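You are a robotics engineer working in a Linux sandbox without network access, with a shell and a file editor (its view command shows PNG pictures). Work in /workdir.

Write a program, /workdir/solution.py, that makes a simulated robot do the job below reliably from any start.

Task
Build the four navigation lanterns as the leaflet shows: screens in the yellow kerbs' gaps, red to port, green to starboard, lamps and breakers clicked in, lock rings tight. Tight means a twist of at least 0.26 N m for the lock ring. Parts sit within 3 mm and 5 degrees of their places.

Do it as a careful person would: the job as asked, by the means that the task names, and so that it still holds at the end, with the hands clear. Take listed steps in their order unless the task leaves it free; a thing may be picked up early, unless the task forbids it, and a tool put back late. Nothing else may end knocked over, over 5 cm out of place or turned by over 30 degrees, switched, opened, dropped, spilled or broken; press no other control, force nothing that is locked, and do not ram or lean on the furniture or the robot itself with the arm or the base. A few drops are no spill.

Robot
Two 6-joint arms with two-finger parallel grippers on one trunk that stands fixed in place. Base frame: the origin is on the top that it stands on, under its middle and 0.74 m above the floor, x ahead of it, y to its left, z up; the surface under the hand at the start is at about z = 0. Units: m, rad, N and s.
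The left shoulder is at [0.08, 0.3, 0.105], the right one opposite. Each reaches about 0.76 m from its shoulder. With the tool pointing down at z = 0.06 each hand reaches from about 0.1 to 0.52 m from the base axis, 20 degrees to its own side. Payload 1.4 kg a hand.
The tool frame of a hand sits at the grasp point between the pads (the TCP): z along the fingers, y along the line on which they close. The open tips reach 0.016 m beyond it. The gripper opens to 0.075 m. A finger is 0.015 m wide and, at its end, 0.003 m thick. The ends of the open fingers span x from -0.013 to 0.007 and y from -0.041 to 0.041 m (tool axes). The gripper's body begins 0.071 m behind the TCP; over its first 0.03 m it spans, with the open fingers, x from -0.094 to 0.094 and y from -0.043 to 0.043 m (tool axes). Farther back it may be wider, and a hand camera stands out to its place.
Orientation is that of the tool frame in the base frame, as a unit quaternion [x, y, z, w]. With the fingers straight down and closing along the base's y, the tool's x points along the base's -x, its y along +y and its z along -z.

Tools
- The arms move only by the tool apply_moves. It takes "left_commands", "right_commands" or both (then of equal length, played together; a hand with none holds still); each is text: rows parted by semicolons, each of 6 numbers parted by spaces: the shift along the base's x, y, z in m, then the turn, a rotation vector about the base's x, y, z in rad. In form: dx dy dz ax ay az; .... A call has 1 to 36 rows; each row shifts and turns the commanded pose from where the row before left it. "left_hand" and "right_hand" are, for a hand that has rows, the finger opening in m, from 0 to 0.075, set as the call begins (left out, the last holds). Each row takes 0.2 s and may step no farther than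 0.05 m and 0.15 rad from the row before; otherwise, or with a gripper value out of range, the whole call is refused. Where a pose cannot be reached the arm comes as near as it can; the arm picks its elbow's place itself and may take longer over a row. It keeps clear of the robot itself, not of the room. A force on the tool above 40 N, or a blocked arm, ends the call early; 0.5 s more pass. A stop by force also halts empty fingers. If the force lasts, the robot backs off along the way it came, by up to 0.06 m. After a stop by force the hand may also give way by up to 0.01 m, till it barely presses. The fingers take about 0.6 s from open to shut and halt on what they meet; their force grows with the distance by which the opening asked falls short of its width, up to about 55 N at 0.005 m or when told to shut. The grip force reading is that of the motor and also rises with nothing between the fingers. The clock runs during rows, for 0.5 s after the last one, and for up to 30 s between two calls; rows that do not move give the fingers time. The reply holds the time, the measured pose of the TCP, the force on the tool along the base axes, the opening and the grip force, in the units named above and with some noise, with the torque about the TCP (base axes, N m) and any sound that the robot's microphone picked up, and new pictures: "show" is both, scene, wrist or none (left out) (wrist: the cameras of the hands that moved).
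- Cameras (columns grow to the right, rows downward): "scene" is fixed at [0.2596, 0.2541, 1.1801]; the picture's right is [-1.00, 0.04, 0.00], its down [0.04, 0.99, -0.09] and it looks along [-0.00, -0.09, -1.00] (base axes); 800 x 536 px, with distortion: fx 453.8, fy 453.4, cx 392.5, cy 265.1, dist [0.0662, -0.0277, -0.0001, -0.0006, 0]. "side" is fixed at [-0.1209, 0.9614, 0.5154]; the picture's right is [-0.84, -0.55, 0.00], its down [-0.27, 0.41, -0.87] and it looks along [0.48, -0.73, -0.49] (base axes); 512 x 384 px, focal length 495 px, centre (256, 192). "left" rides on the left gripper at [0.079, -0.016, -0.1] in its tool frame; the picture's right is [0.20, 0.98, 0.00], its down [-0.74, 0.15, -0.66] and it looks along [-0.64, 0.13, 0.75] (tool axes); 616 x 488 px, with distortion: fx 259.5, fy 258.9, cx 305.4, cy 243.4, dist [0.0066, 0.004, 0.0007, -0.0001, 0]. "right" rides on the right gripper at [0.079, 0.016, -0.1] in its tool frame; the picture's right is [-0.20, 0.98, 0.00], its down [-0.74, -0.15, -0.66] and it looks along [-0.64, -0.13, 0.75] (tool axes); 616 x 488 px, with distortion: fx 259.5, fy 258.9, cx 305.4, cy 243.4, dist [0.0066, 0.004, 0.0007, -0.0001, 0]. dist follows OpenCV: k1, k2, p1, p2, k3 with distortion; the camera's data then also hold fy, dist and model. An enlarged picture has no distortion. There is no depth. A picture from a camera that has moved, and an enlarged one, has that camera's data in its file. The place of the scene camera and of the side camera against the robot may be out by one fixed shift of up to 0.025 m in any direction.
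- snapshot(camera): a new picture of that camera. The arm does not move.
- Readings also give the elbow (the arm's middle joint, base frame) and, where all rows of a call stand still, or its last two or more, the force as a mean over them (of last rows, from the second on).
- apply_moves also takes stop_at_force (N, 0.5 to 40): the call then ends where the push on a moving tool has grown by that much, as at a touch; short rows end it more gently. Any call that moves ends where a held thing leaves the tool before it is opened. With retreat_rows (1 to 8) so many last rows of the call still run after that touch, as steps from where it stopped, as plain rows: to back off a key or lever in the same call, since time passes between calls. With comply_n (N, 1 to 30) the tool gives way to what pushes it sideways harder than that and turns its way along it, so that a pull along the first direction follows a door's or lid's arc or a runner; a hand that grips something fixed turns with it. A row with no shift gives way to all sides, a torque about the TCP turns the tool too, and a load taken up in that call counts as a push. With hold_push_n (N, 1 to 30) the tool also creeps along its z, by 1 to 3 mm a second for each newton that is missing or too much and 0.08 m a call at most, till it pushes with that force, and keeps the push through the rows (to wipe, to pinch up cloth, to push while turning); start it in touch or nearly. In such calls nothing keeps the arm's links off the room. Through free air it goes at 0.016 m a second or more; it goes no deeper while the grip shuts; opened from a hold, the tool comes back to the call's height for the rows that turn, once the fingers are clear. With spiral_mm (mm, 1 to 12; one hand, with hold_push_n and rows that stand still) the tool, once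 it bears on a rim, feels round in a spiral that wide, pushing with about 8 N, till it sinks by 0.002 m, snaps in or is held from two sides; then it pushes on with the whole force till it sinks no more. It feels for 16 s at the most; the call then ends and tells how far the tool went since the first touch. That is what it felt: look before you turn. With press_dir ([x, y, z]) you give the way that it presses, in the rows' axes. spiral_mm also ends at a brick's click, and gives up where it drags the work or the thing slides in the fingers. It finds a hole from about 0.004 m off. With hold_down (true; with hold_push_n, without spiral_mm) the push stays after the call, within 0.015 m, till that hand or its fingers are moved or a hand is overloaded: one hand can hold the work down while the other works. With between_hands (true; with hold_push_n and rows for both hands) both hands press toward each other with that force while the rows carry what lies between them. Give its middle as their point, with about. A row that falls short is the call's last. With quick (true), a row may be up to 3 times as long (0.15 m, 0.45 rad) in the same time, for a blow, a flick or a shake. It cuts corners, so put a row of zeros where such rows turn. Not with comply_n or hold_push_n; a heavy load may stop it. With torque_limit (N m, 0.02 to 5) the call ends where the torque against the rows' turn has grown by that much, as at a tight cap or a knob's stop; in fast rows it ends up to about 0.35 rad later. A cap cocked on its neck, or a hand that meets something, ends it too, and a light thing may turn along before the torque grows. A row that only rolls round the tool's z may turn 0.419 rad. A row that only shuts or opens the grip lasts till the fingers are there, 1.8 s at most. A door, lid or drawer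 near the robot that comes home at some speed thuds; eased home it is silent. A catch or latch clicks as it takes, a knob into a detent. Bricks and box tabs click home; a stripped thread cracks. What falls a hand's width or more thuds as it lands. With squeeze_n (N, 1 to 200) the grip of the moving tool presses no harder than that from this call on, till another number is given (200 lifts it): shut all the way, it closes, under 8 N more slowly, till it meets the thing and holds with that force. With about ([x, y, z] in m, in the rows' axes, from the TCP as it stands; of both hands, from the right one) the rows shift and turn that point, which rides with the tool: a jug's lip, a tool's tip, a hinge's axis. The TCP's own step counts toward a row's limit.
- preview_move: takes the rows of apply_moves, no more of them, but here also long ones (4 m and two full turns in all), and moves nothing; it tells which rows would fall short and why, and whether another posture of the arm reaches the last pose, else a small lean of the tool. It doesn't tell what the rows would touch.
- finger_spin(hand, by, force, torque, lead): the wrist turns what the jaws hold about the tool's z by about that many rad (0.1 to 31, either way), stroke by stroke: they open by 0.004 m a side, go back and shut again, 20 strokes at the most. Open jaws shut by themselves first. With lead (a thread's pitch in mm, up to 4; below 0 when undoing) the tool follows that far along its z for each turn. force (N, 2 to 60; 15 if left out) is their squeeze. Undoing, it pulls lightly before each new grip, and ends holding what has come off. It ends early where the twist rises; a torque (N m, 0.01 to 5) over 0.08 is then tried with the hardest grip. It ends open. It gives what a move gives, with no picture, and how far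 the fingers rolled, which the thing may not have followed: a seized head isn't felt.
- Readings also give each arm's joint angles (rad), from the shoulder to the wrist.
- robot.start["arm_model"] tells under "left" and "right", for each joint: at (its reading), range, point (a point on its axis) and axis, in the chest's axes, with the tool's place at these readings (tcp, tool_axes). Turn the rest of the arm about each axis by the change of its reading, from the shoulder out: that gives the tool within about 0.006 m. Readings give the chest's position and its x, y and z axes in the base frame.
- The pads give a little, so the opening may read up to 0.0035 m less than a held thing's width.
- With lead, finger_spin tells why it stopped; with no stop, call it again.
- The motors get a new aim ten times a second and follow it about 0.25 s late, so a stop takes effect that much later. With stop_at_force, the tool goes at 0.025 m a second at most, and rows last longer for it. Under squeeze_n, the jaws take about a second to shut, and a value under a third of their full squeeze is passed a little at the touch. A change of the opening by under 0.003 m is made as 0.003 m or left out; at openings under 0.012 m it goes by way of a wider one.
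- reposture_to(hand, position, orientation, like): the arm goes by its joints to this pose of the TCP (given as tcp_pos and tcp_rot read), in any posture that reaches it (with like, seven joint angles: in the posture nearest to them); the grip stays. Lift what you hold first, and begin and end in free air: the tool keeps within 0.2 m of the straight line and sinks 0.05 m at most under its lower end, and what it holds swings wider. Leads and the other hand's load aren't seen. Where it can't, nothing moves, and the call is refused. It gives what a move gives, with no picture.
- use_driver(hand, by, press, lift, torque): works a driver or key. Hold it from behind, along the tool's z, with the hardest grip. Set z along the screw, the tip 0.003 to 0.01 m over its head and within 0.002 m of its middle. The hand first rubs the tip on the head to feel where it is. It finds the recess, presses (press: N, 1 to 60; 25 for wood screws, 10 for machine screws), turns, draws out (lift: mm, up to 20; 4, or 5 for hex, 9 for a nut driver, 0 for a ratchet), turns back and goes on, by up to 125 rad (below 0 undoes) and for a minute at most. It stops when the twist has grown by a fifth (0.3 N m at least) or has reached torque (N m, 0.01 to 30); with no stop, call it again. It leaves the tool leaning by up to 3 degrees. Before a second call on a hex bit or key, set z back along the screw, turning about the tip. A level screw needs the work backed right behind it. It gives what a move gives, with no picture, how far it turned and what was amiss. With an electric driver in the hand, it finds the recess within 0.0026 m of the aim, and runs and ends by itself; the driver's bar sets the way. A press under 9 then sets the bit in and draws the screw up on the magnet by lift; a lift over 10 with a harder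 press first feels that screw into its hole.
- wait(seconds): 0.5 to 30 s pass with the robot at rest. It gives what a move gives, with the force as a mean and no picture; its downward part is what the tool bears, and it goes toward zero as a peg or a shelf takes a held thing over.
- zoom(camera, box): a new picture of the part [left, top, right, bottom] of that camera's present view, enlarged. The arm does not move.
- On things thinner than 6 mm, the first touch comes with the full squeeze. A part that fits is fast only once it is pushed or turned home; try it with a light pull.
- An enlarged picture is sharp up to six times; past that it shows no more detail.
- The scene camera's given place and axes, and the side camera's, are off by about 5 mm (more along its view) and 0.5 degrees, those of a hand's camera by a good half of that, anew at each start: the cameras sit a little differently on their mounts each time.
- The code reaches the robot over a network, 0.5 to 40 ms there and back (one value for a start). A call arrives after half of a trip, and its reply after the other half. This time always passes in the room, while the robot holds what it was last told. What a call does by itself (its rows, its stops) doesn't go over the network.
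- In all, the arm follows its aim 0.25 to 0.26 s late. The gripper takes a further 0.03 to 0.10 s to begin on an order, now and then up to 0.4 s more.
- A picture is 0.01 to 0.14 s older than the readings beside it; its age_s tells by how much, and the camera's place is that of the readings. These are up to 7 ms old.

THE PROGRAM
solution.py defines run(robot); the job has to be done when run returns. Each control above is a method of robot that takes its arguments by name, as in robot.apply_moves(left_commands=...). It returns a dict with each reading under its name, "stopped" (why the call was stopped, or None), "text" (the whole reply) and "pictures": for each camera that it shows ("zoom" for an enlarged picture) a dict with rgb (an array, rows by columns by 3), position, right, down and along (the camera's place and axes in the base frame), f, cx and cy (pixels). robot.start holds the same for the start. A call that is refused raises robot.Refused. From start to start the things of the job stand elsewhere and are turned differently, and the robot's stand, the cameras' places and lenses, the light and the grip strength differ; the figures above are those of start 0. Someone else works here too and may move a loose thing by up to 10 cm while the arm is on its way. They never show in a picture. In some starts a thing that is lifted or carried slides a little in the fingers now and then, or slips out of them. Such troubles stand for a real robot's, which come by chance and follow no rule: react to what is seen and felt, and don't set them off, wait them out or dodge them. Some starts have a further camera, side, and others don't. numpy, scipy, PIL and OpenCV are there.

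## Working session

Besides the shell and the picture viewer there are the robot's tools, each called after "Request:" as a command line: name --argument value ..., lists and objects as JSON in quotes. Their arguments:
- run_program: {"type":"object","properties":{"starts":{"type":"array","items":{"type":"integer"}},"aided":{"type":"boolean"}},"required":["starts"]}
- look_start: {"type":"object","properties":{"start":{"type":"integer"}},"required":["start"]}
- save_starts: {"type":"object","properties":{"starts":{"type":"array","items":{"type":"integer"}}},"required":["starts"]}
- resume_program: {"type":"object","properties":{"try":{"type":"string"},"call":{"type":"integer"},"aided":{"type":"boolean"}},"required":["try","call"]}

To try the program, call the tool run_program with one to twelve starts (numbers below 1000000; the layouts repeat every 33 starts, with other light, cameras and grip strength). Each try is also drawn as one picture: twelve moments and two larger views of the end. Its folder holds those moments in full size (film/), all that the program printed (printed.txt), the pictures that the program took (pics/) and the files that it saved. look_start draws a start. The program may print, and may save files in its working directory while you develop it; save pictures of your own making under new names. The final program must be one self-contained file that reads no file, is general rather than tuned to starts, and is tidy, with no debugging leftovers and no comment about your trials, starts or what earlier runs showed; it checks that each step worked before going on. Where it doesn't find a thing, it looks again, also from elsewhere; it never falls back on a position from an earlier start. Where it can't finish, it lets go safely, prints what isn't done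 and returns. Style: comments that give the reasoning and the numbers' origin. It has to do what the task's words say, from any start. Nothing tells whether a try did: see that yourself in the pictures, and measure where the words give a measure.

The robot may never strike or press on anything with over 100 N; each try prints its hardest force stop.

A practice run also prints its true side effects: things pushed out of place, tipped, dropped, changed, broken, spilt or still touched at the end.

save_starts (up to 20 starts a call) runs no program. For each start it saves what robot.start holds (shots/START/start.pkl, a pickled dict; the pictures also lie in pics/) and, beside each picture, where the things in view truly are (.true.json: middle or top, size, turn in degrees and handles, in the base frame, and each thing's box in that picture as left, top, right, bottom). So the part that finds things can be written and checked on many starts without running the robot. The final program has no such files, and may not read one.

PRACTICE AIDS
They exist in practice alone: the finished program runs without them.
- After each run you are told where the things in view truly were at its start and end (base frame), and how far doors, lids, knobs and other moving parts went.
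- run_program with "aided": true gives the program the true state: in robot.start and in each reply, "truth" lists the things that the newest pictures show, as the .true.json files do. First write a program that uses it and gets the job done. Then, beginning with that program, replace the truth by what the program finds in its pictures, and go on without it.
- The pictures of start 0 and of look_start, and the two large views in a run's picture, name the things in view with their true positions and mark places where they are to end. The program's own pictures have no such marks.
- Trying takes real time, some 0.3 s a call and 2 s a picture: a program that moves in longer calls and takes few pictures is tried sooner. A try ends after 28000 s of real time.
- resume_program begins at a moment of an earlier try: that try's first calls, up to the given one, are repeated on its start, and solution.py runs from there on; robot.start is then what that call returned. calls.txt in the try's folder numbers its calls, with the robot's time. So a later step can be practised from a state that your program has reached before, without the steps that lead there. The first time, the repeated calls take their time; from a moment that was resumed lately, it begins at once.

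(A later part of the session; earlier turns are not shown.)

View /workdir/tmp/m.jpg

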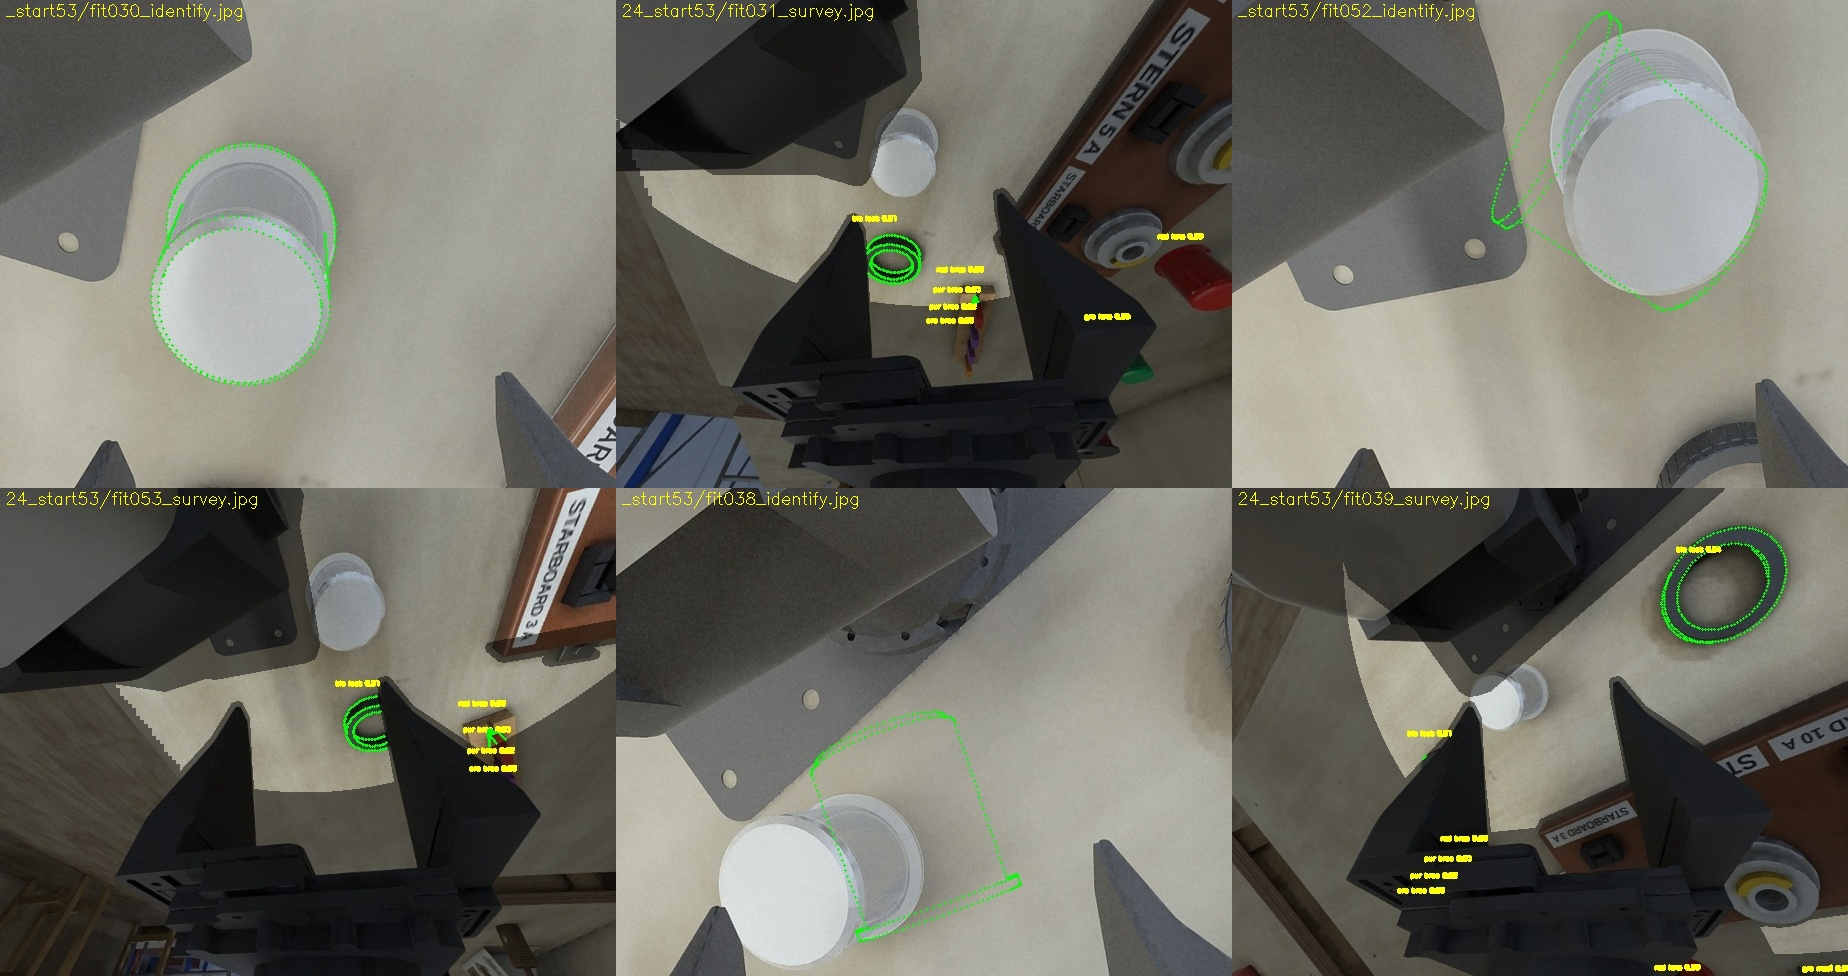

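```bash
cd /workdir && wc -l src/* && cat src/g_survey.py
```

```text
   199 src/a_base.py
   378 src/b_vision.py
   124 src/c_models.py
   296 src/d_arm.py
   357 src/e_plan.py
   212 src/f_bench.py
   391 src/g_survey.py
   269 src/h_hands.py
   359 src/i_job.py
  2585 total


# -------------------------------------------------------------------------------------------------- the survey

# Each sort of part: its kind, its colour and how many there are.
SORTS = [(LAMPS, 'white', 4), (SCREENS[0], 'black', 2), (SCREENS[1], 'blue', 1), (SCREENS[2], 'grey', 1),
         (LENSES, 'red', 1), (LENSES, 'clear', 2), (LENSES, 'green', 1), (RINGS, 'black', 4),
         (BREAKERS, 'purple', 2), (BREAKERS, 'red', 1), (BREAKERS, 'orange', 1)]
SURE = 0.62  # a part in full view scores more; half hidden ones, other things and unusual rests need a closer look


def colour_maps(view, bench):
    """Which pixels show which colour; `bench` marks those that mostly show the bare bench.

    Colours are log ratios to the bench's colour round about, which cancels exposure and colour cast. The bench is
    beige, so white, grey and black things are all bluer than it (by 0.1 to 0.2), while its shadows are yellower.
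    The other limits lie midway between the measured colours of the parts, the wooden holders and the bench.
    """
    red, green, blue = np.moveaxis(np.log(view.smooth(0.8) + 8), -1, 0)
    tones = np.stack([(red + green + blue) / 3, red - green, blue - (red + green) / 2], axis=-1)
    few, bench = tones[::8, ::8], bench[::8, ::8]
    usual = np.median(few[bench], axis=0)
    bare = (bench & (np.abs(few - usual) < [0.3, 0.08, 0.15]).all(axis=-1)).astype(np.float32)[..., None]
    blurred = lambda values: np.atleast_3d(cv2.GaussianBlur(values, (0, 0), len(few) / 25))
    tones -= cv2.resize(usual + blurred((few - usual) * bare) / (blurred(bare) + 0.01), tuple(view.size))
    light, red, blue = np.moveaxis(tones, -1, 0)
    plain = (np.abs(red + 0.05) < 0.17) & (blue < 0.4)
    neutral = plain & (blue > 0.06)
    dark = neutral & (light < -0.25) | plain & (light < -0.7) & (blue > 0.03 + 0.15 * (light + 0.7))
    yellow = (blue < -0.22) & (red < -0.45 * blue) & (light > -0.6)
    white = neutral | yellow | (light > 0.15) & (red < 0.08)
    maps = {'black': dark, 'grey': (neutral | dark) & (light < 0.3), 'clear': neutral & (light > -0.3),
            'white': cv2.morphologyEx(white.view(np.uint8), cv2.MORPH_CLOSE, np.ones((3, 3))) > 0,
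            'blue': (blue > 0.35) & (red < -0.1) & (red > -blue), 'green': (red < -0.3) & (blue < -0.7 * red),
            'red': (red > 0.45) & (blue > -0.8 * red), 'purple': (red > 0.1) & (blue > 0.15),
            'orange': (red > 0.2) & (blue < -0.42) & (blue < -1.3 * red)}
    maps['any'] = np.any(list(maps.values()), axis=0)
    return {**maps, 'yellow': yellow, 'wooden': (red > 0.09) & (blue < -0.14) & (light > -0.7),
            'facing up': plain & (blue > 0.11), 'light': light}


def silhouette(view, solids, T, corner, size):
    """The pixels that some solids fill in a window of the picture."""
    mask = np.zeros(size[::-1], np.uint8)
    for solid in solids:
        pieces = solid.pieces()
        for piece in view.project(carry(T, pieces.reshape(-1, 3))).reshape(len(pieces), -1, 2):
            cv2.fillConvexPoly(mask, cv2.convexHull(np.round((piece - corner) * 8).astype(np.int32)), 1, shift=3)
    return mask


def match_blob(view, maps, kind, colour, box):
    """Lays a resting part over a blob of its colour. Gives the pixels gained, the share that is filled, the pose."""
    centre = np.round(box[:2] + box[2:] / 2).astype(int)
    spot = view.on_level(centre, 0.012)
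    scale = view.scale_at(spot)
    half = int(scale * (np.linalg.norm(kind.shape.hull - kind.shape.middle, axis=1).max() + 6 * MM))
    size = (np.maximum(box[2:] + 0.01 * scale - half, 0.016 * scale) + 2 * half).astype(int)
    corner = centre - size // 2
    window = lambda picture: cv2.warpAffine(picture.view(np.uint8), np.c_[np.eye(2), -corner], tuple(size),
                                            flags=cv2.INTER_NEAREST).astype(np.float32)
    shown = window(1 - view.covered)
    found, yellow = window(maps[colour]) * shown, window(maps['yellow']) * shown
    overlap = lambda picture, mask: cv2.matchTemplate(picture, mask.astype(np.float32), cv2.TM_CCORR)
    band = np.ones((2 * int(2 * MM * scale) + 1,) * 2, np.uint8)
    best = 0.0, 0.0, None
    for rank, lay in kind.lays:
        T = shift(*spot[:2]) @ lay
        middle = carry(T, kind.shape.middle)
        frame = view.project(middle) - half, (2 * half + 1,) * 2
        inside = silhouette(view, kind.shape.solids, T, *frame)
        filled, seen = overlap(found, 1.5 * inside - 0.5 * cv2.dilate(inside, band)), overlap(shown, inside)
        if kind is LAMPS:  # the yellow diodes, a fifth of the body's face, tell the body from the cap
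            body = silhouette(view, LAMP.solids[1:2], T, *frame)
            filled *= np.clip(overlap(yellow, 2.0 * body - inside) / (0.2 * body.sum()), 0.1, 1)
        # Of two like readings the usual rest wins, and one that is in sight.
        gain = (filled - 0.7 * (seen - filled) - 0.1 * (inside.sum() - seen)) * (0.9 if rank else 1)
        _, top, _, at = cv2.minMaxLoc(gain)
        if top > best[0]:
            best = (top, min(filled[at[::-1]] / inside.sum(), SURE if rank else 1),
                    shift(*view.on_level(corner + at + half, middle[2]) - middle) @ T)
    return best


def blobs_in(mask):
    """Numbers the connected patches of a mask, less its specks and cracks; also gives their boxes and areas."""
    mask = cv2.morphologyEx(mask.view(np.uint8), cv2.MORPH_OPEN, np.ones((2, 2)))
    return cv2.connectedComponentsWithStats(cv2.morphologyEx(mask, cv2.MORPH_CLOSE, np.ones((5, 5))))[1:3]


def overlapping(part, other):
    """Whether one part's middle lies in or next to the other: then both are readings of one thing."""
    return any(prism_round(a.shape, a.pose).distance(b.middle()) < 6 * MM for a, b in ((part, other), (other, part)))


def of_sort(parts, kind, colour):
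    return [part for part in parts if (part.kind, part.colour) == (kind, colour)]


def those_apart(parts):
    kept = []
    for part in parts:
        if not any(overlapping(part, other) for other in kept):
            kept.append(part)
    return kept


def parts_in(view, maps):
    """The parts that rest on the bench in the uncovered places of a view."""
    found = []
    for kind, colour, _ in SORTS:
        least = max(0.1 * np.prod(np.sort(np.ptp(kind.shape.hull, axis=0))[:2]), 6e-5)
        for stats in blobs_in(maps[colour] & (view.covered == 0))[1][1:]:
            scale = view.scale_at(view.on_level(stats[:2] + stats[2:4] / 2))
            if stats[4] < least * scale ** 2 or stats[2:4].max() > 0.16 * scale:
                continue
            gain, score, pose = match_blob(view, maps, kind, colour, stats[:4])
            if score > 0.4:
                part = Part(kind, colour, pose, score)
                part.pixels = silhouette(view, part.shape.solids, pose, 0, view.size).view(bool).nonzero()
                # Black and grey screens are much alike in shape, but their lit faces differ clearly.
                lit = np.percentile(np.r_[maps['light'][part.pixels][maps['facing up'][part.pixels]], -1], 75)
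                if kind not in SCREENS or colour == 'blue' or (lit > -0.35) == (colour == 'grey'):
                    found.append((gain, part))
    found = those_apart(part for _, part in sorted(found, key=lambda one: -one[0]))
    # Pieces of a bigger thing, such as a roll of tape, can look like parts. Parts fill 0.8 of their blob or more.
    blobs, stats = blobs_in(maps['any'] & (view.covered == 0))
    outlines = np.zeros_like(view.covered)
    for part in found:  # with their hollows, where the shaded bench takes on their colour
        cv2.fillConvexPoly(outlines, cv2.convexHull(np.int32(part.pixels[::-1]).T.copy()), 1)
    filled = np.bincount(blobs[outlines > 0], minlength=len(stats))
    for part in found:
        share = (filled / stats[:, 4])[np.bincount(blobs[part.pixels], minlength=2)[1:].argmax() + 1]
        part.score *= min(share / 0.8, 1) ** 2
    return [part for part in found if part.score > 0.42]


def shares_of(view, maps, part):
    """How much of a part's place a view shows, and how much of that has the part's colour."""
    inside = silhouette(view, part.shape.solids, part.pose, 0, view.size).view(bool)
    shown = inside & (view.covered == 0)
    return (shown.sum() / inside.sum(), maps[part.colour][shown].mean()) if shown.sum() > 12 else (0.0, 0.0)


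def has_gone(view, maps, part):
    shown, coloured = shares_of(view, maps, part)
    return shown > 0.4 and coloured < 0.3


# The leaflet is an A3 card that leans back on a stand behind the bar.
LEAFLET, LEAFLET_LEAN = Block(2, 420, 0, 310), 28 * DEG


def find_leaflet(view, pale, bar):
    """The pose at which the leaflet covers most of the pale pixels, and its lower part few others.

    Its upper part may be behind the wall.
    """
    pale = cv2.morphologyEx(pale.view(np.uint8), cv2.MORPH_CLOSE, np.ones((9, 9))).view(bool)
    merits = ((LEAFLET, np.where(pale, 1, -0.5) * (view.covered == 0)),
              (Block(2, 420, 0, 80), -1.0 * (~pale & (view.covered == 0))))

    def pose(x):
        return bar @ shift(x[0], x[1]) @ turn(2, 3 * x[2]) @ turn(1, LEAFLET_LEAN)

    def covers(x):
        return sum(merit[silhouette(view, [piece], pose(x), 0, view.size) > 0].sum() for piece, merit in merits)

    x = np.array(max(itertools.product(np.arange(0.06, 0.3, 0.04), np.arange(-0.12, 0.13, 0.04), [0]), key=covers))
    for stride in np.array([20, 20, 10, 10, 10, 5, 5, 5, 2, 2, 2]) * MM:
        x = max(x + stride * np.array(list(itertools.product((0, -1, 1), repeat=3))), key=covers)
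    return pose(x)


def widened(mask, by):
    """A mask of the bench's grid grown by a distance."""
    return cv2.distanceTransform((~mask).view(np.uint8), cv2.DIST_L2, 3) * CELL <= by


def solid(mask):
    """A mask of the bench's grid without its cracks and specks."""
    mask = cv2.morphologyEx(mask.view(np.uint8), cv2.MORPH_CLOSE, np.ones((2, 2)))
    return cv2.morphologyEx(mask, cv2.MORPH_OPEN, np.ones((3, 3))).view(bool)


class Survey:
    """The overview: finds the bar, the leaflet, the parts and whatever else stands on the bench."""

    HOLDER_HEIGHT, OTHER_HEIGHT = 18 * MM, 55 * MM  # of the wooden holders; and more than any part's
    LOW = 12 * MM * UP  # where a thing of unknown height is taken to be

    def __init__(self, rig, bench, arms):
        self.rig, self.bench, self.arms = rig, bench, arms
        self.correction = np.eye(4)
        self.chance = np.random.default_rng(0)  # so that a second look at a spot comes from elsewhere
        self.whole = self.leaflet = self.cells = self.seen = self.wooden = self.strange = None

    def picture(self, box=None):
        view = self.rig.picture('scene', box)
        view.pose = self.correction @ view.pose
        return view

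    def find_bar(self):
        """Finds the bar and the leaflet. The bar's size in the picture tells how high over the bench the camera is."""
        whole = self.whole = self.picture()
        fits = [fit_bar_from_above(whole, rough) for rough in rough_bars(whole)]
        fits.sort(key=lambda fit: -fit.support * fit.count)
        # A fit that is one lantern off is almost as good in the whole view, but not in an enlarged one.
        fit = max((fit_bar_from_above(self.picture(zoom_box(whole, carry(fit.pose, BOARD_CORNERS), 6)), fit.pose)
                   for fit in fits[:2]), key=lambda fit: fit.support)
        if DEBUG: print('bar', s6(six_of(fit.pose)), round(fit.support, 2))
        lower = shift(z=-fit.pose[2, 3])
        self.correction, self.bench.bar, whole.pose = (lower @ T for T in (self.correction, fit.pose, whole.pose))
        self.leaflet = None
        self.cover_known(whole)
        near_side = self.area_in(whole, (IN_USE[0], BOARD[1], *IN_USE[2:])) & (whole.covered == 0)
        self.leaflet = find_leaflet(whole, colour_maps(whole, near_side)['clear'], self.bench.bar)
        self.cells = level_grid(self.bench.bar, *IN_USE, CELL)
        self.seen, self.wooden, self.strange = np.zeros((3, *self.cells.shape[:2]), bool)
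        self.bench.fixtures = [Prism(self.bench.bar @ shift(WALL_X + 0.5), 0.5, 1.5, 0, -1, 2),
                               *(Prism(self.bench.bar @ shift(y=side * (SIDE_Y + 0.5)), 1.5, 0.5, 0, -1, 2) for side in (-1, 1)),
                               Prism(self.leaflet @ shift(0.1), 0.104, LEAFLET.y + 5 * MM, 0, -0.01, LEAFLET.top + 0.01)]
        self.bench.clutter = [Clutter(self.bench.bar, ~self.seen, self.OTHER_HEIGHT)]
        return fit.support

    def cover_known(self, view):
        """Covers the robot, the bar with all that is built on it, and the leaflet."""
        for arm in self.arms:
            arm.cover_body(view, arm.joints())
        for points, radius in (([(0, 0, 0.02)], 0.07), (MAST, 0.04), ([(-0.14, 0, 0.65)], 0.09)):
            view.cover_balls(carry(trunk_of(self.arms[0]), points), radius)  # the mast's foot, the mast and the head on it
        view.cover_balls(carry(self.bench.bar, BOARD_CORNERS), 3 * MM)
        view.cover_balls(carry(self.bench.bar @ shift(TABS_X), TABS.hull()), 3 * MM)
        for station in range(4):
            view.cover(carry(self.bench.on_bar(station), BAR.lantern.hull))
        self.bench.cover_built(view)
        if self.leaflet is not None:
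            view.cover_balls(carry(self.leaflet, LEAFLET.hull()), 6 * MM)

    def area_in(self, view, limits):
        """The pixels that show a rectangle of the bench, given in the bar's frame."""
        pixels = np.stack(np.meshgrid(*(np.arange(1.5, length, 4) for length in view.size)), axis=-1)
        x, y, _ = np.moveaxis(carry(inv(self.bench.bar), view.on_level(pixels)), -1, 0)
        inside = (x > limits[0]) & (x < limits[1]) & (y > limits[2]) & (y < limits[3])
        return cv2.resize(inside.view(np.uint8), tuple(view.size), interpolation=cv2.INTER_NEAREST).view(bool)

    def open_bench(self, view):
        """Covers all but the open bench; gives the cells that the view then shows."""
        self.cover_known(view)
        view.covered[~self.area_in(view, IN_USE)] = 1
        return view.shows(view.project(self.cells))

    def sharp_scene(self, wanted):
        """The scene camera's view of some cells, pieced together from enlarged pictures at 1.2 pixels a mm."""
        whole = self.picture()
        power = int(np.clip(np.ceil(1200 / whole.scale_at(self.bench.bar[:3, 3])), 2, 4))
        view, shown = whole.enlarged(power), self.open_bench(whole)
        wanted = widened(wanted & ~widened(~shown, 0.01), 0.04) & shown
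        sharp = np.zeros(view.covered.shape, bool)
        for tile in np.unique((whole.project(self.cells[wanted]) / whole.size * power).astype(int), axis=0):
            size = whole.size / power * 1.04
            corner = np.clip((tile + 0.5) * whole.size / power - size / 2, 0, whole.size - size)
            sharp |= view.paste(self.picture(np.r_[corner, corner + size]))
        view.covered[~sharp] = 1
        return view

    def take_in(self, view):
        """Brings the parts and the clutter up to date with a view from the scene camera; gives the cells shown."""
        shown = self.open_bench(view)
        if shown.sum() < 100:
            return np.zeros_like(shown)
        maps = colour_maps(view, view.covered == 0)
        low = np.clip(view.project(self.cells + self.LOW).round(), 0, view.size - 1).astype(int)[..., ::-1]
        low = tuple(np.moveaxis(low, -1, 0))
        in_view = shown & (view.covered[low] == 0)
        self.seen |= in_view
        self.wooden[in_view] = (maps['wooden'] & ~maps['red'])[low][in_view]
        self.strange[in_view] = maps['any'][low][in_view]
        self.settle_on(parts_in(view, maps) + [part for part in self.bench.loose() if not has_gone(view, maps, part)])
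        if DEBUG: survey_note(self, view, maps)
        return shown

    def settle_on(self, readings):
        """Keeps the surest readings, as many of each sort as there are. What they don't account for is clutter."""
        bench, readings = self.bench, those_apart(sorted(readings, key=lambda part: -part.score))
        bench.parts = [part for part in bench.parts if part.built]
        for kind, colour, count in SORTS:
            count -= len(of_sort(bench.parts, kind, colour))
            bench.parts += of_sort(readings, kind, colour)[:count]
        self.whole.covered[:] = 0
        for part in bench.loose():
            self.whole.cover_balls(carry(part.pose, part.shape.hull), 6 * MM)
        self.strange &= self.whole.shows(self.whole.project(self.cells + self.LOW))
        bench.clutter = [Clutter(bench.bar, solid(self.wooden), self.HOLDER_HEIGHT),
                         Clutter(bench.bar, solid(self.strange), self.OTHER_HEIGHT)]
        bench.unseen = Clutter(bench.bar, ~self.seen, self.OTHER_HEIGHT)

    def sure_parts(self):
        """The parts that are built, held or seen for sure."""
        return ([part for part in self.bench.parts if part.score > SURE or part.built]
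                + [arm.held.part for arm in self.arms if arm.held])

    def stand_aside(self, arm, worth):
        """Takes an arm to the posture in which it hides the least of some cells' worth from the scene camera."""
        pixels = self.whole.project(self.cells)

        def hidden(q):
            self.whole.covered[:] = 0
            arm.cover_body(self.whole, q)
            return worth[~self.whole.shows(pixels)].sum()

        postures = np.array([arm.turned_out(angle, posture) for angle in np.arange(-0.8, 2.5, 0.4)
                             for posture in (FOLDED, UNFOLDED)])
        for q in sorted(postures[self.bench.has_room(arm, postures)], key=hidden)[:4]:
            if self.bench.try_swing(arm, q):
                return

    def search(self, count):
        """Looks over the bench, with the arms here and there and then with their own cameras, for `count` parts."""
        likely = np.exp(-(np.linalg.norm(self.cells - self.bench.bar[:3, 3], axis=-1) / 0.5) ** 4)  # round the bar
        worth = likely.copy()
        for _ in range(5):
            for arm in self.arms:
                self.stand_aside(arm, worth)
            shown = self.take_in(self.sharp_scene(worth > 0))
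            worth *= np.where(shown, 0.1, 1) * widened(~shown, 0.035)  # a part at the edge may have been cut off
            if len(self.sure_parts()) >= count:
                return
        worth += 10 * likely * widened(self.strange, 0.01)
        known = robot_stand(self.arms[0]) + self.bench.fixtures + self.bench.obstacles()[:2]
        left = np.all([obstacle.distance(self.cells) > 0 for obstacle in known], axis=0)
        hints = [part for part in self.bench.loose() if part.score <= SURE]
        for _ in range(12):
            for part in hints:
                worth[self.cells_near(part.middle(), 0.01)] += 1000 * part.score
            spot = self.cells.reshape(-1, 3)[cv2.GaussianBlur(worth * left, (0, 0), 0.015 / CELL).argmax()] + self.LOW
            shown, hints = self.look_closer(spot)
            worth[shown] *= 0.3
            left &= ~self.cells_near(spot, 0.035)
            if len(self.sure_parts()) >= count:
                return

    def cells_near(self, point, within):
        return np.linalg.norm((self.cells - point)[..., :2], axis=-1) < within

    def look_closer(self, spot):
        """Takes a hand over a spot, if one gets there, and identifies what lies there."""
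        options = [option for arm in self.arms for option in self.bench.outlooks(arm, spot)]
        for _, arm, q in sorted(options, key=lambda option: option[0] + self.chance.uniform(0, 4))[:5]:
            if self.bench.try_swing(arm.other, arm.other.parked) and self.bench.try_swing(arm, q):
                return self.identify(arm, spot)
        return np.zeros_like(self.seen), []

    def identify(self, arm, spot):
        """Tells by edges and colour which of the missing parts, if any, lies at a spot in a hand's view.

        Gives the cells that the view shows, and what else in it looks like a missing part.
        """
        view, close = arm.look(), arm.look(spot + arc(0.055, 0, 0.04)[0])
        arm.cover_hand(view)
        arm.cover_hand(close)
        far = np.linalg.norm(view.on_level(view.pixels()) - view.pose[:3, 3], axis=-1) > 0.35
        view.covered[far] = 1  # farther off, the slanting view tells less than the scene camera's
        shown, sure = self.open_bench(view), self.sure_parts()
        if shown.sum() < 100:
            return np.zeros_like(shown), []
        maps, found, hints = colour_maps(view, view.covered == 0), [], []
        readings = parts_in(view, maps)
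        for kind, colour, count in SORTS:
            if len(of_sort(sure, kind, colour)) < count:
                hints += of_sort(readings, kind, colour)
                fit = search_resting(close, kind.shape, [shift(*spot[:2]) @ T for _, T in kind.lays], self.bench.hides)
                part = Part(kind, colour, fit.pose, fit.support)
                if DEBUG: note('identify', close, kind.shape, fit, shift(*spot), more=(str(part), spot / MM, np.array(shares_of(view, maps, part)) * 100))
                if fit.support > SURE and fit.count > 50 and shares_of(view, maps, part)[1] > 0.45:
                    found.append(part)
        is_new = lambda part: not any(overlapping(part, other) for other in self.sure_parts())
        self.settle_on([part for part in self.bench.loose() if part.score > SURE or not has_gone(view, maps, part)]
                       + list(filter(is_new, found)))
        if DEBUG: survey_note(self, view, maps)
        return shown, list(filter(is_new, hints))

    def check(self):
        """Searches again if a part that should be in view is not: someone may have moved it."""
        view = self.picture()
        self.open_bench(view)
        maps = colour_maps(view, view.covered == 0)
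        gone = [part for part in self.bench.loose() if has_gone(view, maps, part)]
        if DEBUG and gone: print('gone:', *[(str(p), p.middle()) for p in gone])
        if gone:
            self.search(len(self.sure_parts()))
```

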